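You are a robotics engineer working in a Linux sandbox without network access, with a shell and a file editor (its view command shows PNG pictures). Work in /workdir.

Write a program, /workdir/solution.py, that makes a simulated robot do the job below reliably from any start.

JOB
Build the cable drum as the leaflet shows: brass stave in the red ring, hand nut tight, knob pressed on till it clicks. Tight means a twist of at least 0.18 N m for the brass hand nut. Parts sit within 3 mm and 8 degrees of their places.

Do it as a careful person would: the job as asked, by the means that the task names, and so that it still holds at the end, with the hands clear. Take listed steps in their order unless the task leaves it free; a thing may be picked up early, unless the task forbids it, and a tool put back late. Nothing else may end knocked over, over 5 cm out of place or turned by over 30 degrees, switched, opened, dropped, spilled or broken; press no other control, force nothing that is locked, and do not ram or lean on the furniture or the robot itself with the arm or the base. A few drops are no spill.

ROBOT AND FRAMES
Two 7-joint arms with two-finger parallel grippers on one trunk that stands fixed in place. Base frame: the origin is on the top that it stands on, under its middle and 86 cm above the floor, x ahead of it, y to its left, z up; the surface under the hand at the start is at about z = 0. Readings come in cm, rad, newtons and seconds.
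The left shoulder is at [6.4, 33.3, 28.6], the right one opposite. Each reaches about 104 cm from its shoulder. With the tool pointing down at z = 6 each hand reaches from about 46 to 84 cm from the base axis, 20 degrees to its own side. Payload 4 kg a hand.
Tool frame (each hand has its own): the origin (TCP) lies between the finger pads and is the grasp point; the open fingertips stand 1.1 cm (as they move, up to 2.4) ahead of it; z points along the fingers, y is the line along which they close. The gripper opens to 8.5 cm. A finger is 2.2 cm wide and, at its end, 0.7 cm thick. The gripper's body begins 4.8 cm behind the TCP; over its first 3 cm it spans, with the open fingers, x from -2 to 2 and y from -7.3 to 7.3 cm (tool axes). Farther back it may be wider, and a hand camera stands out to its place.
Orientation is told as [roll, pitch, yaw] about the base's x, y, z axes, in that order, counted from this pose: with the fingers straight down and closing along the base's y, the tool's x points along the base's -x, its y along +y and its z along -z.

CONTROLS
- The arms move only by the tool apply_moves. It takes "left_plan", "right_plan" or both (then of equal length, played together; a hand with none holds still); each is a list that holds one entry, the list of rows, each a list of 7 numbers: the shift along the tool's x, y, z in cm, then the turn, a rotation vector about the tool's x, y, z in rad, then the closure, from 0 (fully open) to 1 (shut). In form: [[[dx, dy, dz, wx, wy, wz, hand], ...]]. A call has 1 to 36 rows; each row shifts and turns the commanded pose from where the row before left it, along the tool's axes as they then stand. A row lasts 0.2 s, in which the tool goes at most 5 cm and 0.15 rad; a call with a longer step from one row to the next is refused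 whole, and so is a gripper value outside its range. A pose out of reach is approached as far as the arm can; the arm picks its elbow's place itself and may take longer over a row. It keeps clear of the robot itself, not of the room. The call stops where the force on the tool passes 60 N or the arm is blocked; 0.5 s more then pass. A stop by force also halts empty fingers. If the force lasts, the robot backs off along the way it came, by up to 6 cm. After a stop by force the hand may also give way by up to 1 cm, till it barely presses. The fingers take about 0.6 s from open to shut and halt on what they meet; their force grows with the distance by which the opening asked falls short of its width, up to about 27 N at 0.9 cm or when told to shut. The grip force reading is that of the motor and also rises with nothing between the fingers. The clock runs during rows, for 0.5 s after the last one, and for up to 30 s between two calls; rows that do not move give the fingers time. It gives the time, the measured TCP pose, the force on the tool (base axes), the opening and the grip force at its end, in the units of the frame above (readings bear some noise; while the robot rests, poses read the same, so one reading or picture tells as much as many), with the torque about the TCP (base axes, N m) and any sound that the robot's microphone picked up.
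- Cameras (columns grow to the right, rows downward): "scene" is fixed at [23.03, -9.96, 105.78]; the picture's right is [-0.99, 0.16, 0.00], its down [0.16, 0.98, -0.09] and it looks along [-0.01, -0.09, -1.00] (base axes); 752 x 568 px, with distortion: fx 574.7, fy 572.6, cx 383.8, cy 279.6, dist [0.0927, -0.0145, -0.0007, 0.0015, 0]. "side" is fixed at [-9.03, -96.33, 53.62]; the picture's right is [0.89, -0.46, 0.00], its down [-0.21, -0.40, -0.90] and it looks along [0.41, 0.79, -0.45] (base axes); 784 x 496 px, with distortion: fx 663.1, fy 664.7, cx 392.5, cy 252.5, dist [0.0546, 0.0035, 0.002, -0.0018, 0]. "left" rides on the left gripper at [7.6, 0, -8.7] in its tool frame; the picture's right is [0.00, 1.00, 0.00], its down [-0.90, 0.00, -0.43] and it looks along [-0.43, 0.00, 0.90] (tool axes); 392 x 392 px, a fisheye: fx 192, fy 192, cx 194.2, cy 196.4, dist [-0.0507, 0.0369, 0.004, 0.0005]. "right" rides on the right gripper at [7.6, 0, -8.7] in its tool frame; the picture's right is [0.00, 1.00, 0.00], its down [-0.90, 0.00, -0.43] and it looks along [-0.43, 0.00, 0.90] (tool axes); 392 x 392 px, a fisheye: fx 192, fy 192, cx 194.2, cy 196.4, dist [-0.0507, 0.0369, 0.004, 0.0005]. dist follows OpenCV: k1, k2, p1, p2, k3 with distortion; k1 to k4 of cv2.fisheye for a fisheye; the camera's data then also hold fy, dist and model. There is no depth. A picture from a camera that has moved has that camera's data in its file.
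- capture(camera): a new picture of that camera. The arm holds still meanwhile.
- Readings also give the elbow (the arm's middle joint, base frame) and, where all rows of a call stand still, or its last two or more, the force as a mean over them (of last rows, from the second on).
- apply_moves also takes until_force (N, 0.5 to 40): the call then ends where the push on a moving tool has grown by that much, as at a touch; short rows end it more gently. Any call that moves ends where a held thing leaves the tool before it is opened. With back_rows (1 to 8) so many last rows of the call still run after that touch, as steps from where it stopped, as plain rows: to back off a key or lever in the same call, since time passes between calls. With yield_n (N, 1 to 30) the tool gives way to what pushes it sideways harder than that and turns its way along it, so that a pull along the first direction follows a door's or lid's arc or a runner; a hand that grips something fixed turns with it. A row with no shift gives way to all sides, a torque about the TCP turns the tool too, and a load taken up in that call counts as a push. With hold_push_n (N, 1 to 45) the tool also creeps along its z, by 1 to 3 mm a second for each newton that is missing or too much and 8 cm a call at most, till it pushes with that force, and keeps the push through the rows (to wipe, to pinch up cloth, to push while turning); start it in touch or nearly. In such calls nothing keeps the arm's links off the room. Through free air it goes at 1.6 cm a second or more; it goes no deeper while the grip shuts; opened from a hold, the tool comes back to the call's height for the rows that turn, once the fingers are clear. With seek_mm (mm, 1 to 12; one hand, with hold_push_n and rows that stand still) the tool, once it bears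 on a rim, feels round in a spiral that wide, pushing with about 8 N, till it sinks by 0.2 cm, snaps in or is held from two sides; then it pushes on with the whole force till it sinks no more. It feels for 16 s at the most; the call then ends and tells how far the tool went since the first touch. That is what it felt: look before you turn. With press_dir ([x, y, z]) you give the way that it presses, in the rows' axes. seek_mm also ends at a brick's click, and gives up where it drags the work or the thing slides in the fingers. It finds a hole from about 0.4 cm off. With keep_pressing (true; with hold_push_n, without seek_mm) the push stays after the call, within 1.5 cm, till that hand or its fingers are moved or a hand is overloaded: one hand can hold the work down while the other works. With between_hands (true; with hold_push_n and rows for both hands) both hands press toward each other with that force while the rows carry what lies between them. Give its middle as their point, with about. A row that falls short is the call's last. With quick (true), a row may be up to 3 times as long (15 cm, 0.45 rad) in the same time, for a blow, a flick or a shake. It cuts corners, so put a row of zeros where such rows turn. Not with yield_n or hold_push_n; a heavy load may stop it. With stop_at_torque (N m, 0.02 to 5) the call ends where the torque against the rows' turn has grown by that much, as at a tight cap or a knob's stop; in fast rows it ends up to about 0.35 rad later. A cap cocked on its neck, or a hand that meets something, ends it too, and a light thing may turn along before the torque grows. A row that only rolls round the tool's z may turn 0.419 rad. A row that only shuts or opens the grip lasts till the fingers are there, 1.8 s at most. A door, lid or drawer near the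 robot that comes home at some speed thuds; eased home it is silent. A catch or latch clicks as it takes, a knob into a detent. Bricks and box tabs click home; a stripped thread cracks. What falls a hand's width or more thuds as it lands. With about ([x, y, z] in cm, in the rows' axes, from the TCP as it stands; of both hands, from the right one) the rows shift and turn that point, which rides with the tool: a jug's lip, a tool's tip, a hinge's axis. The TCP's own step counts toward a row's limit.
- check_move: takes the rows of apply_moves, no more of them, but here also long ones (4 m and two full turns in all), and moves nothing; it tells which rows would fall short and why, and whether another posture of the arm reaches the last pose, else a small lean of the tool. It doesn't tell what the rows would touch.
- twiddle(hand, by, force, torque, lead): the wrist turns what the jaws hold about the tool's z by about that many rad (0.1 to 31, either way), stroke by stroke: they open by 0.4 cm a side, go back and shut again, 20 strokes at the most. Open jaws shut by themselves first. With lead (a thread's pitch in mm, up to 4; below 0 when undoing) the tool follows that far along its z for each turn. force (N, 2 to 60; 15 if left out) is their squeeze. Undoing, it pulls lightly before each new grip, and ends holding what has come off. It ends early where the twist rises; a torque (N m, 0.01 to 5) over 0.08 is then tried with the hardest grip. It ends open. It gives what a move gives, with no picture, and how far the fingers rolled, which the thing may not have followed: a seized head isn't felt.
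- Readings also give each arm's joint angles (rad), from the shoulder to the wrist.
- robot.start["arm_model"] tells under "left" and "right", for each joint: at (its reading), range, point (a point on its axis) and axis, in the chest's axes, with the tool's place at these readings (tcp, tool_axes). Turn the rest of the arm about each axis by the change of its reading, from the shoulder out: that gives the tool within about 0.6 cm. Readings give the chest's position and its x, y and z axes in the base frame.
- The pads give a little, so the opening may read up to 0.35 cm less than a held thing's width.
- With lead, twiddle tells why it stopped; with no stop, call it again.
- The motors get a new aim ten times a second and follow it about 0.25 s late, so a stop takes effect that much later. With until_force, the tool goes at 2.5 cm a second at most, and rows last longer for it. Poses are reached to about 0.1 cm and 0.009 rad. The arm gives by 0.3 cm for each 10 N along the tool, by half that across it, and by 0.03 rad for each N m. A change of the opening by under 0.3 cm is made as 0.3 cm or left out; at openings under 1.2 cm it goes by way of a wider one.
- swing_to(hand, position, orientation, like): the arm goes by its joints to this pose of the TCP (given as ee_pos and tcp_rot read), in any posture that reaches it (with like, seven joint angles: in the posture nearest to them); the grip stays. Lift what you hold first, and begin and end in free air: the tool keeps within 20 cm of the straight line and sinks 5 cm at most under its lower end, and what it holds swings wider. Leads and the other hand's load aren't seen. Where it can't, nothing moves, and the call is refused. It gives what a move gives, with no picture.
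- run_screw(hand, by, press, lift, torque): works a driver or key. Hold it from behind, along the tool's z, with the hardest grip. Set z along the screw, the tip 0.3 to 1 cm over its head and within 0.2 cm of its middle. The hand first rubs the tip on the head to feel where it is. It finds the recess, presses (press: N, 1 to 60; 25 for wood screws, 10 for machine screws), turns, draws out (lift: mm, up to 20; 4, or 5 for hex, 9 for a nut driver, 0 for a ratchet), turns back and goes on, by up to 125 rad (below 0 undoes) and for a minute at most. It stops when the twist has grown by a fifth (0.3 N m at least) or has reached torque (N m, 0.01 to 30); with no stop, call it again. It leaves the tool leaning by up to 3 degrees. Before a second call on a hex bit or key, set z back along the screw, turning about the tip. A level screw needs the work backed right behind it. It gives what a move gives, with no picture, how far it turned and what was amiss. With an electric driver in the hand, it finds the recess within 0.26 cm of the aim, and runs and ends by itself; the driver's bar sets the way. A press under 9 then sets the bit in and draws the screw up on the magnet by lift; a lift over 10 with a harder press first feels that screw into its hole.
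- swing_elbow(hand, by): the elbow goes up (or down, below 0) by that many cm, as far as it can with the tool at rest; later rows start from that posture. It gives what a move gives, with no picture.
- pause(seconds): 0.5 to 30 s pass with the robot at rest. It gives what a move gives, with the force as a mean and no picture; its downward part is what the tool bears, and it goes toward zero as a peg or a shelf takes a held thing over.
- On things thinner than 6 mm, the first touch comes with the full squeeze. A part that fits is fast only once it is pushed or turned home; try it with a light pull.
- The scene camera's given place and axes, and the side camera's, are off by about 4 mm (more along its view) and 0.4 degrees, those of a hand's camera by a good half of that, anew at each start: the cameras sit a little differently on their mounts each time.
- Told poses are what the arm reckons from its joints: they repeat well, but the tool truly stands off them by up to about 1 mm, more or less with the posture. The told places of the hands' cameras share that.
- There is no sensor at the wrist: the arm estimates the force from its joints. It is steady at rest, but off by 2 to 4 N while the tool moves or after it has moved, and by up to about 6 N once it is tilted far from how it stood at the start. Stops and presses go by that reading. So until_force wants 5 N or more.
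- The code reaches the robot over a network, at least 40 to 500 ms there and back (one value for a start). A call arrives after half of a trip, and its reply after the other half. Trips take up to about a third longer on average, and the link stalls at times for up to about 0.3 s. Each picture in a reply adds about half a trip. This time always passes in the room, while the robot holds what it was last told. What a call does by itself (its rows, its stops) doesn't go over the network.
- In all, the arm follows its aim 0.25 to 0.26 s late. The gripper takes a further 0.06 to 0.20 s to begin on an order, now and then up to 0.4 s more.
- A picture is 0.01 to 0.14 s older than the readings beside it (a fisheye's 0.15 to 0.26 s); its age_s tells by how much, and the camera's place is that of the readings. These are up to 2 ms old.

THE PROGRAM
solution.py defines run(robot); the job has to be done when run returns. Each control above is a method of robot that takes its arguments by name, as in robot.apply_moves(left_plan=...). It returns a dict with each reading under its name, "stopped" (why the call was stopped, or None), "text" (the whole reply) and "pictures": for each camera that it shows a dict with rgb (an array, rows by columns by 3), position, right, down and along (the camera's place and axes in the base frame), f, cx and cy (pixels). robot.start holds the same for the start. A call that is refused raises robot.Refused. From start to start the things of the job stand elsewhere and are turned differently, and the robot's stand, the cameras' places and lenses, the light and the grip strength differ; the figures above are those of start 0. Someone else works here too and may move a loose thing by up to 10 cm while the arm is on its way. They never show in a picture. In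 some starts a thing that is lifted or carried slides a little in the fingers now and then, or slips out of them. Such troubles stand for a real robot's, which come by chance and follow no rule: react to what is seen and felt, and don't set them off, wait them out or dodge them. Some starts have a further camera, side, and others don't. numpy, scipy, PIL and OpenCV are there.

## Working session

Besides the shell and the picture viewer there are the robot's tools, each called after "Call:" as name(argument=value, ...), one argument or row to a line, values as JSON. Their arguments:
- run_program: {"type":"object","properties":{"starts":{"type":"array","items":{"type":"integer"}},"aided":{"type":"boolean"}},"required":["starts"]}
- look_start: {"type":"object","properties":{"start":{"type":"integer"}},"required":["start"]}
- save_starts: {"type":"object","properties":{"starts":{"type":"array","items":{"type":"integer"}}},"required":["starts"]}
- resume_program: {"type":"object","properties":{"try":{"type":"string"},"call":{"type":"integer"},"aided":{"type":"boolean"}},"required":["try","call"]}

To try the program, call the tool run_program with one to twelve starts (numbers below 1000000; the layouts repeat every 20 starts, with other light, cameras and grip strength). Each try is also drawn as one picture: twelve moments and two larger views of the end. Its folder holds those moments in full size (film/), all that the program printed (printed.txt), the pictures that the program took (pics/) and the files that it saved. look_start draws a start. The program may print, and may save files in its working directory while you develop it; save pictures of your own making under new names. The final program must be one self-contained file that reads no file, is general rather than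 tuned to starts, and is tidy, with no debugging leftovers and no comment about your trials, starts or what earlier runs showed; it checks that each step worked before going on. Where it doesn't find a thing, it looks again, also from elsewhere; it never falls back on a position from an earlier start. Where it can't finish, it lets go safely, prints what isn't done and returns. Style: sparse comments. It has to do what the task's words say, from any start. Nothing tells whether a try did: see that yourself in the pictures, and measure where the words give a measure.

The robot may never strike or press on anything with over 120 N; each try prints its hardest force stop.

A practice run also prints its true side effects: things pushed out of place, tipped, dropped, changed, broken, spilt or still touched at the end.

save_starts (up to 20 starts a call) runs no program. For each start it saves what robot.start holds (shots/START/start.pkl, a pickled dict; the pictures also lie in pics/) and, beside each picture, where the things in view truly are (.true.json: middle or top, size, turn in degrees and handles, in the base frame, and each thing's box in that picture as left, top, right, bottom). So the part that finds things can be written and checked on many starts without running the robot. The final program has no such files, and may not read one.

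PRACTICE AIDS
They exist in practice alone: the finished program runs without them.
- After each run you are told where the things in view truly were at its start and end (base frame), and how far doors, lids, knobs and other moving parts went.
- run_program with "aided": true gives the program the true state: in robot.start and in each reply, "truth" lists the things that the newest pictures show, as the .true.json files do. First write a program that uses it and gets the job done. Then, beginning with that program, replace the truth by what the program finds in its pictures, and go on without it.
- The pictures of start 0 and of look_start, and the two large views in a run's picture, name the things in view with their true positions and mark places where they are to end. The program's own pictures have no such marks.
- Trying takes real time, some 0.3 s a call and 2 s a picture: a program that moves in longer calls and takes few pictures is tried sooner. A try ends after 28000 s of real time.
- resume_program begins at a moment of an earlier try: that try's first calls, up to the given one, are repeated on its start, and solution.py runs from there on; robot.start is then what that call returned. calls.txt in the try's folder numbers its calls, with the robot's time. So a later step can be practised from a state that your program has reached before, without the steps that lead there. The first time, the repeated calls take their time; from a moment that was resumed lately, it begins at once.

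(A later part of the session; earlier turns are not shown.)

```bash
cd /workdir && cat src/80_grip.py src/60_hand.py
```

```text
# ---------------------------------------------------------------- the steps and their grips

TURNS = 24
SPINS = np.array([spin(angle) for angle in around(TURNS)])
LEANS, OVERTURNED = np.radians(np.arange(-105, 106, 15)), np.radians(np.arange(120, 241, 15))
CRUISE = 10.5
GRAZE = 0.17  # how much nearer than to other things the fingertips may come to what a part lies on

Grip = namedtuple('Grip', 'cost width opening poses')  # the tool's poses on a part, at each turn about it
Plan = namedtuple('Plan', 'cost pose grip turn way posture')  # the part's pose, the way up, the posture at its top


def with_openings(cost, width, poses):
    return [Grip(cost, width, width + 1.8, poses), Grip(cost + 0.7, width, width + 0.8, poses)]


def band_grips(body, width, band, best_lean, place=0.0, spins=SPINS, extra=0.0, roll=0.0, leans=LEANS):
    """Grips across a band of the body, about an upright axis at x = place."""
    low, high = band
    tip, line, grips = tip_depth(width), np.linspace(low, high, 21)[:, None] * EZ, []
    heights = np.linspace(low, high, 7)[3:6] if high - low > 2 else [(low + high) / 2]
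    itself, balls = [Thing(body, np.eye(4))], hand_balls(width + 0.6)
    depths = 0.05, 0.2, 0.35, 0.55, 0.8, 1.2
    for lean, height, across, depth in itertools.product(leans, heights, (0, -0.5, 0.5), depths):
        tool = frame(EZ * height, TOOL_DOWN @ turn(EY * lean)) @ spin(roll) @ frame((across, 0, depth - tip))
        x, _, z = local(tool, line).T
        inside = np.minimum(1.1 - np.abs(x), tip - z)
        held = np.mean(inside > 0) * (high - low) / min(high - low, 2.0)
        poses = frame(EX * place) @ spins @ tool
        if (held > 0.4 and inside.max() > min(0.3, (high - low) / 2)
                and hand_clearance(itself, poses, balls, floor=-99).min() > 0.12):
            weak = 2.5 * (1 - min(held, 1)) + 1.5 * max(0.8 - inside.max(), 0) + 0.3 * abs(across)
            grips += with_openings(extra + weak + 0.1 * (high - height) + 1.5 * abs(lean - best_lean), width, poses)
    return grips


def end_grips(body):
    """Grips from one end face to the other."""
    tool = frame(body.middle, np.column_stack([EY, EZ, EX]))
    return [grip for depth in (0.1, 0.6) for across in (0, -0.7, 0.7) for grip in with_openings(
        2 - depth + abs(across), body.height, SPINS @ tool @ frame((across, 0, depth - tip_depth(body.height))))]


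class Step:
    """A part, its seat in the drum, and the band of it that is pinched. Heights count from the seat.

    mouth: where the part meets its guide. catch: below this it is on its last guide. early: where it may be let go.
    folds, play: in how many ways it fits about its axis, and how loosely. lean: the fingers' best slant to that axis.
    """

    def __init__(self, body, seat, width, band, lean, catch, mouth=None, early=0.0, folds=TURNS, play=0.0):
        self.body, self.seat, self.width, self.band, self.lean = body, frame(seat), width, band, lean
        self.catch, self.early, self.folds, self.play = catch, early, folds, play
        self.mouth = mouth or BASE.height - seat[2]
        self.hover = max(self.mouth + 3, CRUISE - seat[2])

    @cached_property
    def grips(self):
        if self.body is CRANK:
            return sorted((grip for x in (0, 1.5, 3) for grip in band_grips(
                CRANK, self.width - 0.11 * x, self.band, self.lean, x, SPINS[::12], 0.05 * x * x)), key=cost_of)
        spins = SPINS[2::4] if self.body is SPROCKET else SPINS  # the sprocket's hub has six flats
        return sorted(band_grips(self.body, self.width, self.band, self.lean, 0.0, spins), key=cost_of)

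    @cached_property
    def any_grips(self):
        """Also those that only serve to move the part elsewhere."""
        body, width, band = self.body, self.width, self.band
        grips = self.grips + (end_grips(body) if body in (*TWO_ENDED, KNOB) else [])
        if body in (KNOB, NUT):
            grips += band_grips(body, width, band, np.pi, leans=OVERTURNED)
        if body is KNOB:
            grips += [grip for roll in (-0.5, 0.5) for grip in band_grips(body, width, band, 1.3, roll=roll)]
        if body is SPROCKET:
            grips += band_grips(body, 5.5, (0, 0.45), np.pi, spins=SPINS[::2], leans=OVERTURNED)
        if body is CRANK:
            grips += band_grips(body, 0.76, (1.0, 2.9), 0.0, CRANK_THROW)
            grips += band_grips(body, width - 0.33, band, np.pi, CRANK_THROW / 2, SPINS[::12], leans=OVERTURNED)
        if body in STAVES:
            grips += band_grips(body, 0.64, (5.95, 6.8), 1.2, extra=1.0)
        snug = [grip._replace(opening=grip.width + 0.35) for grip in grips if grip.opening < grip.width + 1]
        return sorted(grips, key=cost_of) + sorted(snug, key=cost_of)


STEPS = (
    [Step(SLEEVE, (0, 0, 1.2), 2.6, (0, 5), 0.6, catch=9.0)]
    + [Step(SILVER_STAVE if i else BRASS_STAVE, (*HOLES[i], 0.3), 1.4, (0.9, 5.9), 0.0, catch=0.5, mouth=0.9)
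       for i in (1, 2, 3, 4, 5, 0)]
    + [Step(FLANGE, (0, 0, 6.2), 3.4, (0.7, 2.2), 0.5, catch=0.55, folds=6, play=0.025),
       Step(BEARING, (0, 0, 8.4), 3.5, (0, 1), 0.25, catch=1.9),
       Step(COLLAR, (0, 0, 9.4), 2.6, (0, 1.4), 0.25, catch=0.95),
       Step(SPROCKET, (0, 0, 10.8), 2.6, (0.45, 1.3), 0.25, catch=1.6, folds=6, play=0.06),
       Step(CRANK, (0, 0, 12.1), 2.7, (0, 0.9), 0.25, catch=0.45, folds=1, play=0.05),
       Step(WASHER, (0, 0, 13.0), 2.6, (0, 0.4), 0.25, catch=1.2, early=0.35),
       Step(NUT, (0, 0, 13.4), 3.2, (0.65, 1.6), 0.0, catch=1.1, early=0.75),
       Step(KNOB, (CRANK_THROW, 0, 13.0), 3.0, (1.8, 2.4), 0.0, catch=1.0, mouth=2.0, early=0.15)])


def step_for(body):
    return next(step for step in STEPS if step.body is body)


def alike(part):
    """The poses that a part may be taken to have."""
    return [part.pose] + [turned(part.body, part.pose, OVERTURN)] * (part.body in TWO_ENDED)


def ways_up(tools, rise, slant=0.0):
    """For each tool pose, shifts that lead it up by rise with the fingers on either side of a part.

    With slant, the way bends toward the tool's own axis once the part is off the ground.
    """
    closing = tools[:, :3, 1]
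    ups = unit(EZ - closing * closing[:, 2:])
    backs = unit((1 - slant) * ups - slant * tools[:, :3, 2])
    lengths = (np.maximum(rise, CRUISE + 2.4 - tools[:, 2, 3]) - 1.3) / np.maximum(backs[:, 2], 0.7)
    further = lengths[:, None, None] * np.array([0, 0, 0.2, 0.45, 0.7, 1])[:, None] * backs[:, None]
    return further + 1.3 * (np.arange(6) > 0)[:, None] * ups[:, None]


def reachings(hand, things, goals, ways, gaps, costs=0.0, start=None):
    """(cost, goal's index, posture at the way's top) for the goals that the hand can go down to along their ways."""
    balls, index = sweep_balls(*gaps), np.arange(len(goals))
    trays = [thing for thing in things if thing.body in TRAYS]
    beside = [thing for thing in things if thing.body not in TRAYS]
    solid = beside + [Thing(tray.body, raised(tray.pose, -GRAZE)) for tray in trays]
    for stage in range(5):
        index = index[hand_clearance(solid, shifted(goals[index], ways[index, stage]), balls, 0.2, -GRAZE) > 0.1]
        if not len(index):
            return []
    crowding = 1 - hand_clearance(beside, goals[index], balls, 1.0, -99)
    grazing = 0.1 - hand_clearance(trays, goals[index], balls, 0.1)
    costs = np.broadcast_to(costs, len(goals))[index] + 1.5 * crowding + 5 * grazing
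    options = hand.options(things, shifted(goals[index], ways[index, 5]), costs, balls, 0.5, start)
    if not options:
        return []
    costs, chosen, tops = map(np.array, zip(*options))
    index, q, fine = index[chosen], tops, True
    for stage in (4, 3, 2, 0):
        before, (q, miss) = q, hand.arm.solve(shifted(goals[index], ways[index, stage]), q, 4)
        fine &= (miss < 0.05) & (hand.arm.room_to_turn(q) > 0.08) & (np.abs(q - before).max(1) < 0.5)
    fine &= clearance(things, hand.arm.limbs(q), LIMB_RADII) > 1.0
    costs += hand.arm.strain(q)
    return [(costs[i], index[i], tops[i]) for i in np.argsort(costs) if fine[i]]


def picks(hand, things, drum, part, grip, slant, failed):
    """Plans to take the part with this grip, the best first. Tool poses like the failed ones cost more."""
    threaded = drum.distance(part.middle) < 0.5 and part.middle[2] > 3
    rise = (BASE.height + 2 if threaded else CRUISE) - lowest(part.body, part.pose)
    plans = []
    for pose in alike(part):
        tools = pose @ grip.poses
        ways = ways_up(tools, rise, slant)
        costs = grip.cost + slant + sum(3.0 * ((tools * tool)[:, :3, :3].sum((1, 2)) > 2.85) for tool in failed)
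        plans += [Plan(cost, pose, grip, i, ways[i], top) for cost, i, top in
                  reachings(hand, things, tools, ways, (grip.opening, grip.width), costs)]
    return sorted(plans, key=cost_of)


def seatings(hand, things, drum, step, tools, width, start=None):
    """Reachings for tool poses that have the part on its seat or, failing that, well on its guide."""
    mouth = carry(drum.pose @ step.seat, EZ * (step.mouth + 0.5))
    blind = drum.hides((tools @ hand.mount.pose)[:, :3, 3], mouth)
    for rise in np.unique(np.minimum(step.early + np.array([0, 0.4, 0.8]), step.catch)):
        goals = shifted(tools, EZ * rise)
        options = reachings(hand, things, goals, ways_up(goals, step.hover - rise), (width + 0.8, width),
                            2 * blind + 3 * (rise - step.early), start)
        if options:
            break
    return options


def plan_to_seat(hand, things, drum, step, part, failed):
    """The best plan to take the part in a way in which it can also be seated, or None."""
    plans, seat = [], drum.pose @ step.seat
    for slant, grip in itertools.product((0.0, 1.0), step.grips):
        if plans and grip.cost + 4 * slant + 2 > min(plans, key=cost_of).cost:
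            continue
        found = picks(hand, things, drum, part, grip, slant, failed)[:16]
        ends = found and seatings(hand, things, drum, step, seat @ grip.poses, grip.width, found[0].posture)
        for plan in found:
            onward = [cost + 0.15 * np.abs(top - plan.posture).max() for cost, i, top in ends
                      if (i - plan.turn) % max(len(grip.poses) // step.folds, 1) == 0]
            if onward:
                plans.append(plan._replace(cost=plan.cost + min(onward)))
    return min(plans, key=cost_of, default=None)


def layings(hand, things, spots, tool, load, width):
    """(tool pose, way, posture at its top) to lay the load on one of the spots, as upright as it can be left."""
    held = tool @ load.pose
    axis = held[:3, 2] * (-1 if load.body in TWO_ENDED and held[2, 2] < 0 else 1)
    toward = unit(axis[:2]) if abs(axis[2]) < 0.9 else unit(np.cross(tool[:3, 1], EZ)[:2])
    for lean in np.radians(LAYING_TILTS.get(load.body, (0, 90))):
        sides = (1, -1) if abs(axis[2]) > 0.9 and abs(tilt(held) - lean) > 0.5 else (1,)
        axes = [np.r_[side * toward * np.sin(max(lean, 0.01)), np.cos(lean)] for side in sides]
        poses = [frame(rot=swing(axis, goal) @ held[:3, :3]) @ frame(-load.body.middle) for goal in axes]
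        poses = [raised(pose, 0.1 - lowest(load.body, pose)) @ inverse(load.pose) for pose in poses]
        tools = np.concatenate([frame(spot) @ SPINS[::2] @ pose for spot in spots for pose in poses])
        ways = ways_up(tools, CRUISE)
        costs = np.linspace(0, 1.5, len(tools))
        for _, i, top in reachings(hand, things, tools, ways, (width + 0.8, width), costs)[:8]:
            yield tools[i], ways[i], top


def plan_to_move(hand, things, drum, part, spots, failed):
    """A plan to take the part in any way in which it can be laid on one of the spots, or None."""
    for slant, grip in itertools.product((0.0, 1.0), step_for(part.body).any_grips):
        for plan in picks(hand, things, drum, part, grip, slant, failed)[:2]:
            tool = grip.poses[plan.turn]
            if next(layings(hand, things, spots, plan.pose @ tool, Thing(part.body, inverse(tool)), grip.width), None):
                return plan
    return None


def ways_out(things, part):
    """Shifts by which the part can slide into the open, the best first. Along its axis it does not roll."""
    axis, spot = part.pose[:3, 2], part.middle * (1, 1, 0)
    shifts = with_z(np.vstack([polar(length, around(24, np.arctan2(axis[1], axis[0]))) for length in (2, 4, 7)]), 0)
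    paths = carry(raised(part.pose, 0.2), part.body.skin[0][::3]) + np.linspace(0.1 * shifts, shifts, 10)[:, :, None]
    gains = (openness(things, spot + shifts, part.body) - openness(things, spot[None], part.body)
             - 0.15 * np.abs(np.cross(shifts, axis)[:, 2]) - 0.05 * np.linalg.norm(shifts, axis=1))
    free = clearance(things, paths, 0.0, 0.1, -99).min(0) > -0.2
    return [shifts[i] for i in np.argsort(-gains) if free[i] and gains[i] > 0.3]


def plan_to_drag(hand, things, drum, part):
    """A plan to rest the shut fingers on the part, and the shift by which they then slide it. Else None."""
    skin = carry(part.pose, part.body.skin[0])
    top = frame((*part.middle[:2], skin[np.hypot(*(skin - part.middle).T[:2]) < 1.2, 2].max()))
    plans = []
    for lean, slant in itertools.product(LEANS[np.abs(LEANS) < 1.1], (0.0, 1.0)):
        tool = frame(rot=TOOL_DOWN @ turn(EY * lean)) @ frame((1.1 * np.sign(lean), 0, -tip_depth(0)))
        grip = Grip(4 * abs(lean), 0.0, 0.0, inverse(part.pose) @ top @ SPINS @ tool)
        plans += picks(hand, things, drum, part, grip, slant, [])[:3]
    for shift, plan in itertools.product(ways_out(things, part)[:12], sorted(plans, key=cost_of)):
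        corners = [shifted(plan.pose @ plan.grip.poses[plan.turn], offset)
                   for offset in (*plan.way[[5, 1, 0]], *(shift + plan.way[[0, 1, 5]]))]
        poses = sum(map(stages, corners, corners[1:]), [])
        if hand.traced(things, plan.posture, poses, sweep_balls(0), 0.1) is not None:
            return plan, shift
    return None


# ---------------------------------------------------------------- the robot

OPEN, TOUCH = 8.52, 8
HAND_CAMERA = frame((7.58, 0, -8.73), Rotation.from_euler('xyz', (-0.4437, 0, np.pi / 2)).as_matrix())
TRUNK = [rod((0, 0, 0), (0, 0, 5), 4.9), rod((0, 0, 5), (0, 0, 9), 3.5), rod((-1.2, 0, 11), (-30, 0, 130), 2.4),
         Thing(Body('bracket', [box(-12.5, 6.6, -3.1, 3.1, 8.5, 13)]), np.eye(4))]


def stages(start, end, pace=1.0, roll=0.13):
    """Poses along the straight way from start to end, at most pace cm and roll rad apart."""
    distance, angle = apart(start, end)
    count = int(max(distance / pace, angle / roll)) + 1
    return [between(start, end, (i + 1) / count) for i in range(count)]


class Link:
    """The robot with its latest readings and what it has heard."""

    def __init__(self, robot):
        self.robot, self.readings, self.sounds = robot, robot.start, ''

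    def call(self, control, **arguments):
        try:
            self.readings = getattr(self.robot, control)(**arguments)
        except self.robot.Refused as refusal:
            raise Unreachable(f'{control} was refused: {refusal}') from refusal
        self.sounds += str(self.readings.get('heard') or '')
        return self.readings['stopped']


class Hand:
    """One arm with its gripper and camera. load is what it holds, placed in the tool frame."""

    def __init__(self, link, side):
        self.link, self.side = link, side
        start = link.readings
        chest = frame(start['chest position'], np.array(start['chest axes']).T)
        self.arm = Arm(start['arm_model'][side], chest)
        self.mount = Mount(HAND_CAMERA)
        self.closure, self.load, self.settled = 0.0, None, True
        foot = self.arm.points[0] * (1, 1, 0)
        self.column = [rod(foot, foot + 22 * EZ, 5.0), rod(foot + 22 * EZ, foot + 34 * EZ, 7.0)]

    def reading(self, name):
        return np.array(self.link.readings[f'{self.side}_{name}'], float)

    @property
    def pose(self):
        rot = Rotation.from_euler('xyz', self.reading('tcp_rot')).as_matrix()
        return frame(self.reading('ee_pos'), rot @ TOOL_DOWN)

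    @property
    def posture(self):
        return self.reading('joint angles')

    @property
    def gap(self):
        return float(self.reading('finger_gap'))

    @property
    def balls(self):
        return hand_balls(self.gap, self.load)

    def as_obstacle(self):
        shoulder, elbow, wrist = self.arm.joints(self.arm.links(self.posture))[0][1::2]
        ends = ((shoulder, elbow, 7), (elbow, wrist, 6.5), (wrist, carry(self.pose, -3 * EZ), 9.5))
        return self.column + [rod(a - 6 * unit(b - a), b + 6 * unit(b - a), radius, 2.0) for a, b, radius in ends]

    def as_blockers(self, jaws_only):
        pieces = jaw_pieces(round(self.gap, 1)) + ([] if jaws_only else [WRIST])
        limbs = np.column_stack([self.arm.limbs(self.posture), LIMB_RADII])
        return ([np.column_stack([placed(self.pose, piece), piece[:, 3]]) for piece in pieces]
                + ([] if jaws_only else [limbs[:5], limbs[4:]]))

    def follow(self, poses, **options):
        """Leads the tool through the poses, one a row. Gives the reason if it was stopped."""
        self.settled = False
        for first in range(0, len(poses), 34):
            rows, last = [], self.pose
            for pose in poses[first:first + 34]:
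                step = inverse(last) @ pose
                rows.append([*map(float, step[:3, 3]), *map(float, turn_vector(step[:3, :3])), self.closure])
                last = pose
            stopped = self.link.call('apply_moves', **{f'{self.side}_plan': [rows]}, **options)
            if stopped:
                return stopped
        return None

    def glide(self, *goals, pace=3.0, **options):
        ways = [stages(a, b, pace) for a, b in zip([self.pose, *goals], goals)]
        return self.follow(sum(ways, []), **options)

    def ease(self, *goals, pace=1.0):
        """Glides to the goals, and raises Trouble at a touch."""
        stopped = self.glide(*goals, pace=pace, until_force=TOUCH)
        if stopped:
            raise Trouble(f'the hand was stopped: {stopped}')

    @property
    def twist(self):
        """The torque against a clockwise turn, seen from above. It is off by an amount that changes slowly."""
        return self.reading('torque')[2]

    @property
    def holds(self):
        return self.load is not None and self.gap > 0.3

    @property
    def held(self):
        return Thing(self.load.body, self.pose @ self.load.pose)

    def open_to(self, gap):
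        self.closure = float(np.clip(1 - gap / OPEN, 0, 1))
        return self.follow([self.pose])

    def swing(self, posture, pose):
        self.settled = False
        return self.link.call('swing_to', hand=self.side, position=pose[:3, 3].tolist(), like=posture.tolist(),
                              orientation=Rotation.from_matrix(pose[:3, :3] @ TOOL_DOWN).as_euler('xyz').tolist())

    def traced(self, things, posture, poses, balls, room):
        """The posture at the end of a glide through the poses, if that keeps room from the things."""
        path = self.arm.trace(posture, poses)
        return path[-1] if path is not None and self.arm.clearance(things, path[1:], balls).min() > room else None

    def travel(self, things, posture):
        """Goes to the posture by a clear way: along straight lines where the arm can, else by its joints."""
        for via in self.arm.route(things, self.posture, posture, self.balls):
            pose = self.arm.tool(via)
            room = min(1.8, self.arm.clearance(things, np.array([self.posture, via]), self.balls).min() - 0.2)
            end = self.traced(things, self.posture, stages(self.pose, pose, 1.5, 0.07), self.balls, room)
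            if end is not None and np.abs(end - via).max() < 0.25:
                stopped = self.glide(pose, pace=2.0 if self.load else 4.0)
            else:
                stopped = self.swing(via, pose)
            if stopped:
                raise Trouble(f'the arm was stopped on its way: {stopped}')

    def options(self, things, goals, costs, balls, room, start=None):
        """(cost, goal's index, posture) for the goals that can be reached with room to spare, the cheapest first."""
        goals, costs = np.asarray(goals), np.asarray(costs, float)
        index = np.flatnonzero(hand_clearance(things, goals, balls, room + 0.1) > room)
        if not len(index):
            return []
        postures = self.arm.postures(goals[index])
        row, column = np.nonzero(~np.isnan(postures[..., 0]))
        index, postures = index[row], postures[row, column]
        gaps = clearance(things, self.arm.limbs(postures), LIMB_RADII, 6.0)
        steps = np.abs(postures - (self.posture if start is None else start))
        costs = (costs[index] + self.arm.strain(postures) + 0.1 * (6 - gaps) + 0.25 * steps.max(1) + 0.05 * steps.sum(1)
                 + 0.4 * np.abs(postures[:, 2]))
        return [(costs[i], index[i], postures[i]) for i in np.argsort(costs) if gaps[i] > 1.5]

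    def viewpoints(self, target, distance):
        """Tool poses from which the camera has the target well in view, and how far each leans."""
        leans = [np.zeros(3)] + list(with_z(polar(0.4, around(6)), 0))
        rots = np.array([turn(lean) @ turn(EZ * yaw) @ TOOL_DOWN for lean in leans for yaw in around(12)])
        reach = self.mount.pose[:3, 3] + distance * unit(np.array((-0.15, 0, 1)))
        return np.array([frame(target - rot @ reach, rot) for rot in rots]), np.arccos(-rots[:, 2, 2].clip(-1, 1))
```

```bash
cd /workdir && cat w/show.sh; ls runs | tail; ls runs/021* | head -30; cat w/x3.py; cat w/dev.py
```

```text
#!/bin/bash
# show.sh run start from to
grep -v "as much as was asked" /workdir/runs/$1_start$2/dev.txt | awk -F'[][]' -v a=$3 -v b=$4 '$2>=a && $2<=b' | sed -E 's/  +/ /g; s/\[ /[/g; s/ \]/]/g; s/(^|[^0-9])0\./\1./g' | cut -c1-${5:-150}
019_start93
020_start80
021_start0
021_start13
021_start16
021_start19
021_start2
021_start4
021_start7
021_start9
runs/021_start0:
calls.txt
dev.txt
film
film.png
marks.pkl
pics
printed.txt
rec.pkl
solution.py

runs/021_start13:
calls.txt
dev.txt
film
film.png
marks.pkl
pics
printed.txt
rec.pkl
solution.py

runs/021_start16:
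calls.txt
dev.txt
film
film.png
marks.pkl
pics
printed.txt

def _test(R):
    global ways_out,LEANS
    j=Job(R); j.take_stock(); k=int(R.start['pictures']['scene']['rgb'].sum())%6
    body=(SILVER_STAVE,)*4+(WASHER,KNOB); body=body[k]; _D.step=step_for(body)
    if body is KNOB: LAYING_TILTS[KNOB]=(104,)
    j.make_room([p for p in j.loose if p.body is body][-1]); part=j.search(j.lost); j.lost=None; j.loose.insert(0,part)
    real,leans=ways_out,LEANS
    for n,angle in enumerate((0,.8)):
        a=np.arctan2(part.pose[1,2],part.pose[0,2]); things=j.around_part(part)
        S=with_z(polar(7,a+np.array([angle,-angle,np.pi+angle,np.pi-angle])),0); S=S[np.argsort(-openness(things,part.middle*(1,1,0)+S,body))]
        ways_out=lambda *a:list(S); LEANS=np.radians([60,-60,45]) if (k+n)%2 else leans
        planned=plan_to_drag(j.hand,things,j.base,part); LEANS=leans
        if not planned: print('no plan'); continue
        tool=planned[0].pose@planned[0].grip.poses[planned[0].turn]; i=len(R.log)
        try: j.drag(part,*planned)
        except Trouble as t: print(t); j.recover()
        F=[o[j.hand.side+'_wrist_force'] for _,_,o in R.log[i:] if not isinstance(o,str) and 'time' in o][-3:-1]
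        new=j.search(j.lost) if j.lost else j.loose.pop(0); j.lost=None; j.loose.insert(0,new)
        print(body.name,'angle',angle,'lean %.0f'%np.degrees(np.arccos(-tool[2,2])),'asked',planned[1][:2].round(1),'went',(new.middle-part.middle)[:2].round(1),'F',F); part=new
    t=j.link.readings['time']; n=len(_D.brief); j.recount(j.trays[1].middle); print('recount %.0f s'%(j.link.readings['time']-t),_D.brief[n:]); j.withdraw()
_run=_test
import pickle as _pickle, time as _time, traceback as _tb
np.set_printoptions(precision=2,suppress=True,linewidth=200)
_NAMES={'flanged drum shaft':BASE,'brass stave':BRASS_STAVE,'silver stave':SILVER_STAVE,'long sleeve':SLEEVE,'top flange':FLANGE,'red ball bearing':BEARING,'blue collar':COLLAR,'drum sprocket':SPROCKET,'orange crank arm':CRANK,'thick washer':WASHER,'brass hand nut':NUT,'black crank knob':KNOB}
class _D: R=None; lines=[]; marks=[]; job=None; brief=[]; fails=[]; fits=[]; quiet=False
def _say(*a,brief=False):
    line=f'[{len(_D.R.log)}] '+' '.join(str(x) for x in a); _D.lines.append(line)
    if brief: _D.brief.append(line[:130])
class Recorder:
    def __init__(s,robot):
        s._r=robot; s.start=robot.start; s.Refused=robot.Refused; s.log=[]; s.t0=_time.time(); s.spent=0; s.truth=robot.start.get('truth'); s.seen={}
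    def __getattr__(s,name):
        def f(**kw):
            t=_time.time()
            try: o=getattr(s._r,name)(**kw)
            except s.Refused as ex:
                s.log.append((name,kw,str(ex))); _say('REFUSED',name,str(ex)[:200],brief=True); raise
            s.spent+=_time.time()-t; s.log.append((name,kw,o))
            if o.get('heard'): _say('heard',o['heard'])
            if o.get('stopped') and 'as much as was asked' not in o['stopped']: _say('stopped',o['stopped'][:100])
            if o.get('truth'):
                s.truth=o['truth']
                for x in s.truth:
                    if x['name']=='silver stave': continue
                    old=s.seen.get(x['name']); s.seen[x['name']]=x; J=_D.job
                    if old and J and np.linalg.norm(np.subtract(old['centre'],x['centre']))>.45 and not any(t is not None and t.body is _NAMES.get(x['name']) for t in (J.hand.load,J.lost)):
                        _say('MOVED',x['name'],old['centre'],'->',x['centre'],x['tilt'],'tcp',J.hand.pose[:3,3])
            return o
        return f
def _vs(thing):
    T=[t for t in _D.R.truth or [] if _NAMES.get(t['name']) and _NAMES[t['name']].name==thing.body.name]
    if not T: return ''
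    body=_NAMES[T[0]['name']]; mid=carry(thing.pose,body.middle); t=min(T,key=lambda t:np.linalg.norm(mid-t['centre']))
    tl=np.degrees(tilt(thing.pose)); tt=t['tilt']
    if body in TWO_ENDED: tl,tt=min(tl,180-tl),min(tt,180-tt)
    y=f" dyaw {wrap(np.degrees(heading(thing.pose))-t['yaw'],60 if body in(SPROCKET,FLANGE) else 360):.1f}" if body in(BASE,CRANK,SPROCKET,FLANGE) else ''
    return f"| err {mid-t['centre']} tilt {tl:.1f}/{tt}{y}"
def _mark(tag,*things):
    J=_D.job; _D.marks.append((tag,len(_D.R.log)-1,J.hand.mount.pose.copy(),[(t.body.name,t.pose.copy()) for t in things],len(J.base.body.solids)))
def _wrap(cls,name,before=None,after=None):
    old=getattr(cls,name)
    def new(s,*a,**k):
        c=before(s,*a,**k) if before else None
        r=old(s,*a,**k)
        if after: after(s,r,c,*a,**k)
        return r
    setattr(cls,name,new)
_fit=fit
def fit(*a,**k):
    f=_fit(*a,**k); _D.fits=_D.fits[-8:]+[f]; return f
_merit=merit
def merit(*a):
    _D.merit=_merit(*a); return _D.merit
_ti=Trouble.__init__
def _tinit(s,m):
    _ti(s,m)
    if 'no clear way' not in m: _say('TROUBLE',m,f'(merit {getattr(_D,"merit",0):.2f} gap {_D.job.hand.gap})',brief=True)
Trouble.__init__=_tinit
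def _b(s,robot): _D.job=s
_wrap(Job,'__init__',_b)
def _a(s,r,c):
    for t in s.loose: _mark('stock',t)
    _say('stock done; hand',s.hand.side,'mount',(inverse(HAND_CAMERA)@s.hand.mount.pose)[:3,3],'t',s.link.readings['time'])
_wrap(Bench,'take_stock',None,_a)
def _b(s,part,plan):
    g=plan.grip.poses[plan.turn]
    _say('TAKE',part.body.name,part.middle,f'tilt {np.degrees(tilt(part.pose)):.0f} cost {plan.cost:.1f} lean {np.degrees(np.arctan2(g[2,0],-g[2,2])):.0f} w {plan.grip.width:.1f}/{plan.grip.opening:.1f}',s.hand.side,'t',s.link.readings['time'])
_wrap(Job,'take',_b,lambda s,r,c,*a:_say(' held gap',s.hand.gap))
def _a(s,r,c,part,shots): _mark('part',r); _say(' part d',r.middle-part.middle,f'merit {_D.merit:.2f} sup {r.support:.2f}',_vs(r))
_wrap(Bench,'sight_part',None,_a)
def _a(s,r,c,shot):
    h=s.hand.held; _mark('load',h,Thing(h.body,s.hand.pose@c),s.base); d=(s.hand.load.pose@inverse(c)); m=h.body.middle
    _say(' load d',carry(s.hand.load.pose,m)-carry(c,m),np.degrees(turn_vector(d[:3,:3])).round(1),'sup %.2f'%r,_vs(h))
_wrap(Bench,'sight_load',lambda s,shot:s.hand.load.pose.copy(),_a)
def _a(s,r,c,*a,**k): _mark('drum',s.base); _say(' drum d',(s.base.pose-c)[:2,3],f'{np.degrees(wrap(heading(s.base.pose)-heading(c))):.1f} sup {getattr(s.base,"support",0) if r else _D.fits[-1].support:.2f}','' if r else 'NOT SEEN',_vs(Thing(BASE,s.base.pose)),brief=not r)
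_wrap(Bench,'sight_drum',lambda s,*a,**k:s.base.pose.copy(),_a)
_wrap(Bench,'drum_is_gone',None,lambda s,r,c,shot:r and _say('DRUM GONE %.2f'%_D.fits[-1].support,_vs(Thing(BASE,s.base.pose)),brief=True))
def _a(s,r,c): _mark('drum',s.base); _say('DRUM FOUND moved %.2f'%r,_vs(Thing(BASE,s.base.pose)),brief=True)
_wrap(Bench,'find_drum',None,_a)
def _a(s,r,c): _mark('drum',s.base); _say(' crank d',(s.base.pose-c)[:2,3],f'{np.degrees(wrap(heading(s.base.pose)-heading(c))):.1f} sup {_D.fits[-1].support:.2f}',_vs(Thing(CRANK,s.base.pose@step_for(CRANK).seat)))
_wrap(Job,'sight_crank',lambda s:s.base.pose.copy(),_a)
_wrap(Job,'nip_up',None,lambda s,r,c,*a:_say('NIP %.2f'%r,'q7 %.2f'%s.hand.posture[6],brief=True))
_wrap(Job,'touch_top',None,lambda s,r,c,step:_say('TOP',step.body.name,'%.2f'%r,brief=True))
def _a(s,r,c,*goals,**k):
    if k.get('until_force')==TOUCH-1 and s.load:
        J=_D.job; p=inverse(J.base.pose)@s.pose@s.load.pose; _say(' down to',p[:3,3]-_D.step.seat[:3,3],'F',s.reading('wrist_force'),'' if r else 'NO STOP')
_wrap(Hand,'glide',None,_a)
def _a(s,r,c,poses,**k):
    if 'hold_push_n' in k: _say(' push',k['hold_push_n'],r and r[:60],'q7 %.2f'%s.posture[6],'z %.2f'%s.pose[2,3],'F',s.reading('wrist_force'),'T',s.reading('torque'),'gap',s.gap)
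_wrap(Hand,'follow',None,_a)
def _a(s,r,c,control,**k):
    if control=='twiddle': _say(' twiddle',s.readings['text'][:200].replace('\n',' '),'z %.2f'%_D.job.hand.pose[2,3])
_wrap(Link,'call',None,_a)
_bog=best_on_guide
def best_on_guide(*a):
    r=_bog(*a); _D.bog=_D.bog[-5:]+[r]; return r
_D.bog=[]
def _b(s,step): _D.step=step
_wrap(Job,'install',_b); _wrap(Job,'lower',_b)
_wrap(Job,'check_staves',None,lambda s,r,c:_say(' staves',[round(float(x[1]),2) for x in _D.bog]))
def _a(s,r,c,step):
    (f,m),(g,n)=_D.bog[-2:]; _mark('seated',f); _say(' seated',step.body.name,r,'dz %.2f merit %.2f; higher dz %.2f merit %.2f'%(f.pose[2,3]-step.seat[2,3],m,g.pose[2,3]-step.seat[2,3],n),_vs(f),brief=not r)
_wrap(Job,'on_its_seat',None,_a)
def _a(s,r,c,lost): _mark('found',r); _say('FOUND',r.body.name,r.middle,'from',lost.middle,_vs(r),brief=True)
_wrap(Bench,'search',None,_a)
_fp=find_part
def find_part(body,patch,others,*a):
    f,w=_fp(body,patch,others,*a); _say(' find',body.name,'%.2f'%w,f and f.middle,f and _vs(f),len(patch.shots)); return f,w
_wrap(Job,'make_room',lambda s,part:_say('MAKE ROOM',part.body.name,brief=True))
_run=run
def run(robot):
    R=_D.R=Recorder(robot)
    try: _run(R)
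    except Exception: _say(_tb.format_exc()); print(_tb.format_exc()[-700:])
    finally:
        if not _D.quiet:
            _pickle.dump((R.start,R.log),open('rec.pkl','wb')); _pickle.dump(_D.marks,open('marks.pkl','wb'))
            open('dev.txt','w').write('\n'.join(_D.lines)+'\n')
            _D.fails and print('\n'.join(_D.fails))
            print(len(_D.brief),'notes;',' '.join(x.split('] ')[1][:24] for x in _D.brief if x.split('] ')[1][:3] in('NIP','TOP')))
            print('calls',len(R.log),'sim',_D.job.link.readings['time'],'real %.0f robot %.0f'%(_time.time()-R.t0,R.spent))
```

```bash
cd /workdir && cat src/40_find.py
```

```text
# ---------------------------------------------------------------- finding things

def seen_as(shots, points, stuff, others=()):
    """How much each point looks like the stuff, on average over the shots that show it, and how many do."""
    flat = points.reshape(-1, 3)
    total, count = np.zeros((2, len(flat)))
    for shot in shots:
        shown = shot.shows(flat, others)
        total += shown * likeness(shot.tones_at(flat), stuff)
        count += shown
    return (total / (count + 0.3)).reshape(points.shape[:-1]), count.reshape(points.shape[:-1])


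class Patch:
    """A grid of points over a stretch of the bench, with their tones in each shot."""

    def __init__(self, shots, origin, xs, ys, heights=(1, 2, 3, 5, 6, 8), pitch=0.3):
        self.shots, self.pitch, self.views = shots, pitch, []
        lines = np.arange(*xs, pitch), np.arange(*ys, pitch), heights
        self.grid = carry(origin, np.stack(np.meshgrid(*lines, indexing='ij'), -1))
        points = self.grid.reshape(-1, 3)
        for shot in shots:
            sharpness = shot.focal[0] / np.linalg.norm(points - shot.eye, axis=1)
            index = np.flatnonzero(sharpness > 3)
            uv = shot.project(points[index]).astype(np.float32)
            self.views.append((index, uv, (sharpness[index] / 6) ** 2, sample(shot.tones, uv)))

    def spots(self, stuff, radius, top=9.0, others=()):
        """The places up to top that look most like a blot of the stuff with this radius, and how much."""
        total, count = np.zeros((2, self.grid.size // 3))
        for shot, (index, uv, weights, tones) in zip(self.shots, self.views):
            free = sample(shot.without(others), uv) > 0
            total[index] += weights * free * likeness(tones, stuff)
            count[index] += weights * np.where(free, 1, 0.3)
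        like, size = (total / (count + 0.5)).reshape(self.grid.shape[:-1]), radius / self.pitch
        score = ndimage.gaussian_filter(like, (0.55 * size, 0.55 * size, 0))
        score -= 0.8 * ndimage.gaussian_filter(like, (1.3 * size, 1.3 * size, 0))
        score[self.grid[..., 2] > top] = -1
        width = 2 * int(0.7 * size) + 1
        peaks = score == ndimage.maximum_filter(score, (width, width, 5))
        order = np.argsort(-score[peaks])[:40]
        return self.grid[peaks][order], score[peaks][order]


def best_views(shots, point, radius, others, count=4):
    ring = point + with_z(polar(radius, around(8)), 0.5)
    worth = [shot.shows(ring, others).mean() ** 2 * shot.focal[0] / np.linalg.norm(shot.eye - point) for shot in shots]
    return [shots[i] for i in np.argsort(worth)[::-1][:count] if worth[i] > max(1.5, 0.4 * max(worth))]


def turned(body, pose, rot):
    """The pose after a turn about the body's own axes through the middle of its main solid."""
    hull = body.solids[0].hull()
    pivot = (hull.min(0) + hull.max(0)) / 2
    return pose @ frame(pivot, rot) @ frame(-pivot)


def lowest(body, pose):
    return carry(pose, body.hull)[:, 2].min()


OVERTURN = turn(np.pi * EX)
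TRIAL_TILTS = {FLANGE: (0, 6, 12, 20), KNOB: (0, 30, 60, 90, 105, 125, 145, 162, 180), SPROCKET: (0, 15, 30, 160, 180)}


def attitudes(body):
    """Turns to try first, and rounds of further turns to try on the best fit so far."""
    if body is CRANK:
        return ([turn(EZ * yaw) for yaw in around(36)],
                [turn(EZ * yaw) @ turn(EY * pitch) @ turn(EX * roll)
                 for yaw in (0, np.pi) for pitch in (-0.2, 0, 0.2) for roll in around(16)], [OVERTURN])
    tilts = np.radians(TRIAL_TILTS.get(body, (0, 27, 55, 75, 90) if body.height > 4 else (0, 20, 40, 65, 90)))
    first = [turn(EZ * yaw) @ turn(EY * lean) @ turn(-EZ * yaw) for lean in tilts
             for yaw in around(1 + int(np.sqrt(np.sin(lean)) * (9 + 4 * body.reach)))]
    if body is FLANGE:
        return first, [turn(EZ * yaw) for yaw in around(96)[:16]]
    if body is SPROCKET:
        return first + [turn(EZ * yaw) for yaw in (0.13, 0.26, 0.39)], [turn(EZ * yaw) for yaw in around(72)[:12]]
    return (first, [np.eye(3), OVERTURN]) if body is NUT else (first,)


def merit(found, shots, others):
    """From 0 to 1, how well edges and colours bear out a fit, and how well it rests on something and in nothing."""
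    lines = max(slide(found.body, found.pose, shots, np.zeros((1, 3)), others)[1], 0)
    points, normals, _ = found.body.skin
    gaps = clearance(others, carry(found.pose, points - 0.15 * normals)[:, None], 0.0)
    resting = np.mean(gaps > 0) ** 2 / (1 + (max(gaps.min() - 0.15, 0) / 0.7) ** 4)
    return np.sqrt(found.support * lines * colouring(found, shots, others)) * resting


LEVELS = np.array([0, 1, 1.2, 1.8, 2, 6.9, 13])
STEADY_TILTS = {KNOB: (0, 87, 104, 136, 180), NUT: (0, 90, 180), SPROCKET: (0, 180), CRANK: (0,), FLANGE: (0,)}


def steady_tilt(body, pose):
    """The nearest tilt at which the body can lie on a level face."""
    return min(np.radians(STEADY_TILTS.get(body, (0, 90, 180))), key=lambda angle: abs(angle - tilt(pose)))


def balanced(thing, others):
    """Whether the points on which a thing rests lie around its middle."""
    points = carry(thing.pose, np.vstack([thing.body.hull, thing.body.skin[0]]))
    gaps = clearance(others, points[:, None], 0.0)
    feet = points[gaps < max(gaps.min(), 0) + 0.45] - thing.middle
    return (feet[:, :2] @ polar(1.0, around(12)).T).max(0).min() > -0.4


def settle(body, pose, shots, others):
    """The fit and its merit, lying steadily on a level face unless the shots speak against that."""
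    free = fit(body, pose, shots, FREE, (4, 3, 3, 2, 2, 1.5, 1.5), others)
    pose, steady = free.pose, steady_tilt(body, free.pose)
    fits = [(free, 0.6 if body.height > 4 and np.sin(tilt(pose)) < 0.3 else 0.9 if balanced(free, others) else 0.7)]
    if abs(steady - tilt(pose)) < (0.8 if body is KNOB else 0.35):
        axis = np.r_[unit(pose[:2, 2]) * np.sin(steady), np.cos(steady)]
        pose = turned(body, pose, swing(EZ, axis @ pose[:3, :3]))
        feet = carry(pose, body.skin[0][::3]) * (1, 1, 0) + np.outer(LEVELS - 0.08, EZ)[:, None]
        gaps = LEVELS[clearance(others, feet, 0.0) < 0] - lowest(body, pose)
        fits += [(fit(body, raised(pose, gap), shots, FLAT, others=others), 1.0) for gap in sorted(gaps, key=abs)[:2]]
    return max(((found, weight * merit(found, shots, others)) for found, weight in fits), key=merit_of)


def recognise(body, spot, shots, others, origins=()):
    """The fit near the spot in which the body best suits the shots, and its merit."""
    first, *rounds = attitudes(body)
    near = [thing for thing in others if thing.distance(spot) < 9]

    def best_of(poses, shifts):
        plain, *guesses = (slide(body, pose, shots[:3], shifts, near) for pose in poses)
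        ranked = [pose for pose, _ in sorted(guesses, key=merit_of)]
        steady = [pose for pose in ranked[:-3] if abs(steady_tilt(body, pose) - tilt(pose)) < 0.05]
        return [settle(body, pose, shots, near) for pose in [plain[0]] + steady[-1:] + ranked[-3:]]

    poses = [frame(spot, rot) @ frame(-body.middle) for rot in first]
    level, heights = (LEVELS[LEVELS < spot[2]].max(), (0,)) if spot[2] > 7 else (1.8, (-1.8, -1.3, -0.8, 0))
    fits = best_of([raised(pose, level - lowest(body, pose)) for pose in poses],
                   window(0.8 + 0.25 * body.reach, 0.25, heights))
    for origin in origins:
        if np.hypot(*(origin.middle - spot)[:2]) < 2:
            found = fit(body, slide(body, origin.pose, shots, window(0.45, 0.15), near)[0], shots, FLAT, others=near)
            fits.append((found, merit(found, shots, near)))
    for further in rounds:
        pose = max(fits, key=merit_of)[0].pose
        fits += best_of([turned(body, pose, rot) for rot in further], window(0.4, 0.2, (-0.5, 0, 0.5)))
    return max(fits, key=merit_of)


SURE, PLAUSIBLE, DOUBTFUL = 0.36, 0.22, 0.14
TELLTALES = {  # the stuff, radius and greatest height of the blot by which a part is noticed
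    FLANGE: (BLACK, 5.5, 2), CRANK: (ORANGE, 2.5, 3), COLLAR: (BLUE, 1.3, 3), BEARING: (RED, 1.8, 3),
    NUT: (BRASS, 1.6, 3), KNOB: (BLACK, 1.5, 3), SPROCKET: (STEEL, 2.4, 3), WASHER: (STEEL, 1.3, 3),
    SLEEVE: (STEEL, 1.5, 6), BRASS_STAVE: (AMBER, 1.2, 3), SILVER_STAVE: (STEEL, 1.2, 3)}


def bare_around(found, shots, others):
    """The share of a fringe around the fit that shows wood. It is low for a piece of some larger thing."""
    wood = count = 20
    for shot in shots:
        outside = np.ones_like(shot.clear)
        shot.blank(outside, carry(found.pose, found.body.hull))
        width = 1 + max(2, round(0.9 * shot.focal[0] / np.linalg.norm(found.middle - shot.eye)))
        fringe = (cv2.erode(outside, None) > cv2.erode(outside, None, iterations=width)) & (shot.without(others) > 0)
        wood, count = wood + np.sum(likeness(shot.tones[fringe], WOOD) > 0.15), count + fringe.sum()
    return wood / count


def find_part(body, patch, others, hints=(), origins=()):
    """The part and its merit, free of the others: on the patch, at one of the hints, or as one of the origins lay."""
    masked = [thing for thing in others if thing.body not in TRAYS]
    spots, scores = patch.spots(*TELLTALES[body], masked)
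    leads = [(origin.middle, 1.0) for origin in origins] + [*zip(spots[:10], scores / max(scores[0], 0.02))]
    best = None, 0.0
    for spot, share in leads + [(hint, 1.0) for hint in hints]:
        shots = best_views(patch.shots, spot, TELLTALES[body][1], others)
        if shots and share > 0.25:
            found, worth = recognise(body, spot, shots, others, origins)
            worth *= share ** 0.3 * bare_around(found, shots, masked) ** 1.5
            best = max(best, (found, worth), key=merit_of)
        if best[1] > SURE:
            break
    return best


def best_on_guide(body, poses, shots, drum):
    """The best fit of a part on the drum that starts from one of the poses, and its merit."""
    fits = [fit(body, pose, shots, ON_A_GUIDE, others=[drum]) for pose in poses]
    return max(((found, np.sqrt(found.support * colouring(found, shots, [drum]))) for found in fits), key=merit_of)


def hexagon_agrees(pose, shot):
    """Whether the corners of the sprocket's hole point as the pose says, and not a tooth further on."""
    angles = around(72)
    corners, face = (carry(pose, with_z(polar(radius, angles), SPROCKET.height)) for radius in (0.69, 1.05))
    return np.linalg.norm(shot.tones_at(corners) - shot.tones_at(face), axis=1) @ np.cos(6 * angles) < 0


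def rolled_knob(pose, closing, shot, others):
    """The pose of a gripped knob, whose ball may have rolled between the fingers as they closed."""
    ball, axis = carry(pose, KNOB.solids[0].centre), unit(np.cross(closing, pose[:3, 2]))
    shifts = np.outer(np.linspace(-0.12, 0.12, 7), closing)
    angles = np.linspace(-0.3, 0.3, 13)
    poses = [frame(ball, turn(axis * angle)) @ frame(-ball) @ pose for angle in angles]
    scores = np.array([slide(KNOB, pose, [shot], shifts, others)[1] for pose in poses])
    return poses[np.argmax(scores + 0.04 * np.isclose(angles, 0))]


def find_tray(body, spots, shots, others):
    """The tray whose frame stands under one of the spots, with what belongs on it."""
    for spot in spots:
        views = best_views(shots, spot, 8, others)
        guesses = [slide(body, frame(spot * (1, 1, 0)) @ spin(yaw), views[:3], window(0.75, 0.25), others)
                   for yaw in around(120)]
        found = fit(body, max(guesses, key=merit_of)[0], views, FLAT, (4, 3, 2, 1.5), others)
        if found.support > 0.36:
            return found
    return None


def find_base(shots):
    """The black disc that has a red ring on its circle of holes."""
    angles, best = around(72), (0.02, None)
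    centres, scores = Patch(shots, np.eye(4), (0, 85), (-65, 65), [1.2], 0.8).spots(BLACK, 6.5)
    for centre, score in zip(centres[:8], scores):
        red = seen_as(shots, centre + with_z(polar(4.2, angles), 0)[:, None] + with_z(polar(0.8, around(8)), 0), RED)[0]
        red = ndimage.gaussian_filter1d(red.mean(1), 1.5, mode='wrap')
        if score * np.ptp(red) > best[0]:
            best = score * np.ptp(red), frame(centre * (1, 1, 0)) @ spin(angles[red.argmax()] + np.pi / 2)
    if best[1] is None:
        return None
    pose = max((slide(BASE, best[1] @ spin(a), shots, window(2.2, 0.2)) for a in np.linspace(-0.4, 0.4, 11)),
               key=merit_of)[0]
    return fit(BASE, pose, shots, FLAT, (4, 3, 2, 2))


def find_leaflet(shots, near):
    """The frame of the leaflet that faces the point near."""
    def lattice(xs, ys):
        return with_z(np.array(list(itertools.product(xs, ys))), 0)

    paper = carry(SHEET_LEAN, lattice((0.8, 4, 9, 15), np.linspace(-19.5, 19.5, 9)))
    wood = np.vstack([lattice((-1, -3), np.linspace(-19.5, 19.5, 9)), lattice((1, 4), (-24, -22, 22, 24))])

    def best_of(poses):
        turned = np.swapaxes(poses[:, :3, :3], 1, 2)
        score = 0
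        for points, sign in ((paper, 1), (wood, -1)):
            points = points @ turned + poses[:, None, :3, 3]
            score = score + sign * (seen_as(shots, points, PAPER)[0] - seen_as(shots, points, WOOD)[0]).mean(1)
        return poses[score.argmax()], score.max()

    def refined(pose):
        for step in (1.2, 0.4):
            pose, score = best_of(np.array([pose @ frame((x * step, y * step * 1.5, 0)) @ spin(a * step * 0.03)
                                            for x, y, a in itertools.product(range(-3, 4), repeat=3)]))
        return pose, score

    shifts = np.array([frame((x, y, 0)) for x in np.arange(9, 40, 1.5) for y in np.arange(-40, 41, 4.0)])
    guesses = sorted((best_of(frame(near * (1, 1, 0)) @ spin(a) @ shifts) for a in around(45)), key=merit_of)
    pose, score = max((refined(guess) for guess, _ in guesses[-5:]), key=merit_of)
    return pose if score > 0.5 else None
```

```bash
cd /workdir && head -50 runs/021_start2/calls.txt | cut -c1-160; w/show.sh 021 2 0 70 | head -50; ls runs/021_start2/pics | head -50; cat w/replay.py
```

```text
1 6.4 s swing_to
2 9.2 s swing_to
3 12.9 s apply_moves
4 14.3 s pause
5 14.7 s capture
6 17.2 s apply_moves
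7 18.6 s pause
8 19.0 s capture
9 21.5 s swing_to
10 22.9 s pause
11 23.3 s capture
12 26.4 s apply_moves
13 37.4 s swing_to
14 38.8 s pause
15 39.1 s capture
16 43.9 s apply_moves
17 45.2 s pause
18 45.6 s capture
19 48.1 s apply_moves
20 49.5 s pause
21 49.9 s capture
22 53.0 s apply_moves
23 54.4 s pause
24 54.8 s capture
25 57.6 s apply_moves
26 59.0 s pause
27 59.3 s capture
28 62.1 s swing_to
29 63.5 s pause
30 63.8 s capture
31 68.0 s apply_moves
32 69.4 s pause
33 69.8 s capture
34 72.5 s apply_moves
35 73.9 s pause
36 74.3 s capture
37 81.0 s swing_to
38 82.3 s pause
39 82.8 s capture
40 87.9 s apply_moves
41 93.4 s swing_to
42 94.8 s pause
43 95.2 s capture
44 99.3 s swing_to
45 100.7 s pause
46 101.1 s capture
47 106.7 s swing_to
48 108.1 s pause
49 108.4 s capture
50 122.3 s swing_to
[13] MOVED flanged drum shaft [32.6, 28.6, 7.4] -> [37.5, 22.7, 7.4] 0 tcp [31.16 27.41 19.77]
[30] DRUM GONE .13 | err [-4.91 5.32 -.05] tilt .0/0 dyaw 1.3
[31] MOVED flanged drum shaft [37.5, 22.7, 7.4] -> [45.9, 24.7, 7.4] 0 tcp [29.63 6.49 14.06]
[58] find top flange .56 [58.23 24.86 2.07] | err [-.17 -.04 -.03] tilt .0/0 dyaw .0 9
[58] find crank arm .45 [23.11 -3.02 2.45] | err [-.09 -.02 -.05] tilt .0/0 dyaw .9 9
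[58] find collar .53 [12.43 9.01 1.68] | err [-.07 .11 -.02] tilt .0/0 9
[58] find bearing .44 [17.86 15.36 1.5] | err [-.04 .06 .] tilt .0/0 9
[58] find hand nut .33 [12.92 -.12 .8] | err [.02 .08 -.] tilt .0/0 9
[58] find sprocket .36 [29.96 14.3 1.65] | err [-.14 -. -.05] tilt .0/0 dyaw .1 9
[58] find knob .43 [37.22 7.61 2.79] | err [-.08 .01 -.01] tilt .0/0 9
[58] find sleeve .49 [22.86 26.83 1.29] | err [-.14 .03 -.01] tilt 90.0/90 9
[58] stock done; hand left mount [.02 -.11 .15] t 132.7
[58] MAKE ROOM silver stave
[58] TAKE silver stave [42.93 39.19 4.5] tilt 0 cost .4 lean 0 w 1.4/3.2 left t 132.7
[63] part d [.01 . -.] merit .39 sup .66 | err [-.06 -.01 -.] tilt .0/0
[66] part d [.03 .01 -.] merit .40 sup .65 | err [-.03 -.01 -.] tilt .0/0
[70] held gap 1.4
000_left.json
000_left.png
000_right.json
000_right.png
000_scene.json
000_scene.png
000_side.json
000_side.png
007_left.json
007_left.png
011_left.json
011_left.png
014_left.json
014_left.png
020_left.json
020_left.png
024_left.json
024_left.png
028_left.json
028_left.png
031_left.json
031_left.png
035_left.json
035_left.png
039_left.json
039_left.png
043_left.json
043_left.png
047_left.json
047_left.png
051_left.json
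051_left.png
057_left.json
057_left.png
061_left.json
061_left.png
065_left.json
065_left.png
069_left.json
069_left.png
072_left.json
072_left.png
076_left.json
076_left.png
082_left.json
082_left.png
086_left.json
086_left.png
101_left.json
101_left.png
"""python3 w/replay.py RUNDIR [ncalls] : replays the recorded replies into the current sources (+dev); 'mock' continues kinematically"""
import sys,pickle,glob,numpy as np
src=''.join(open(f).read() for f in sorted(glob.glob('/workdir/src/*.py')))+'\n\n'+open('/workdir/w/dev.py').read()
open('/tmp/replay_sol.py','w').write(src); sys.path.insert(0,'/tmp')
import replay_sol as S
class End(BaseException): pass
class Replay:
    class Refused(Exception): pass
    def __init__(s,d,n=10**9):
        s.start,s.log=pickle.load(open(d+'/rec.pkl','rb')); s.i=0; s.n=min(n,len(s.log))
    def __getattr__(s,name):
        def f(**kw):
            if s.i>=s.n or s.log[s.i][0]!=name: raise End(f'at {s.i}: asked {name}')
            o=s.log[s.i][2]; s.i+=1
            if isinstance(o,str): raise s.Refused(o)
            return o
        return f
def replay(d,n=10**9):
    S._D.quiet=True
    try: S.run(Replay(d,n))
    except End as e: print('end',e)
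    return S._D.job
if __name__=='__main__':
    replay(sys.argv[1],*map(int,sys.argv[2:])); print('\n'.join(S._D.lines[-25:]))
```

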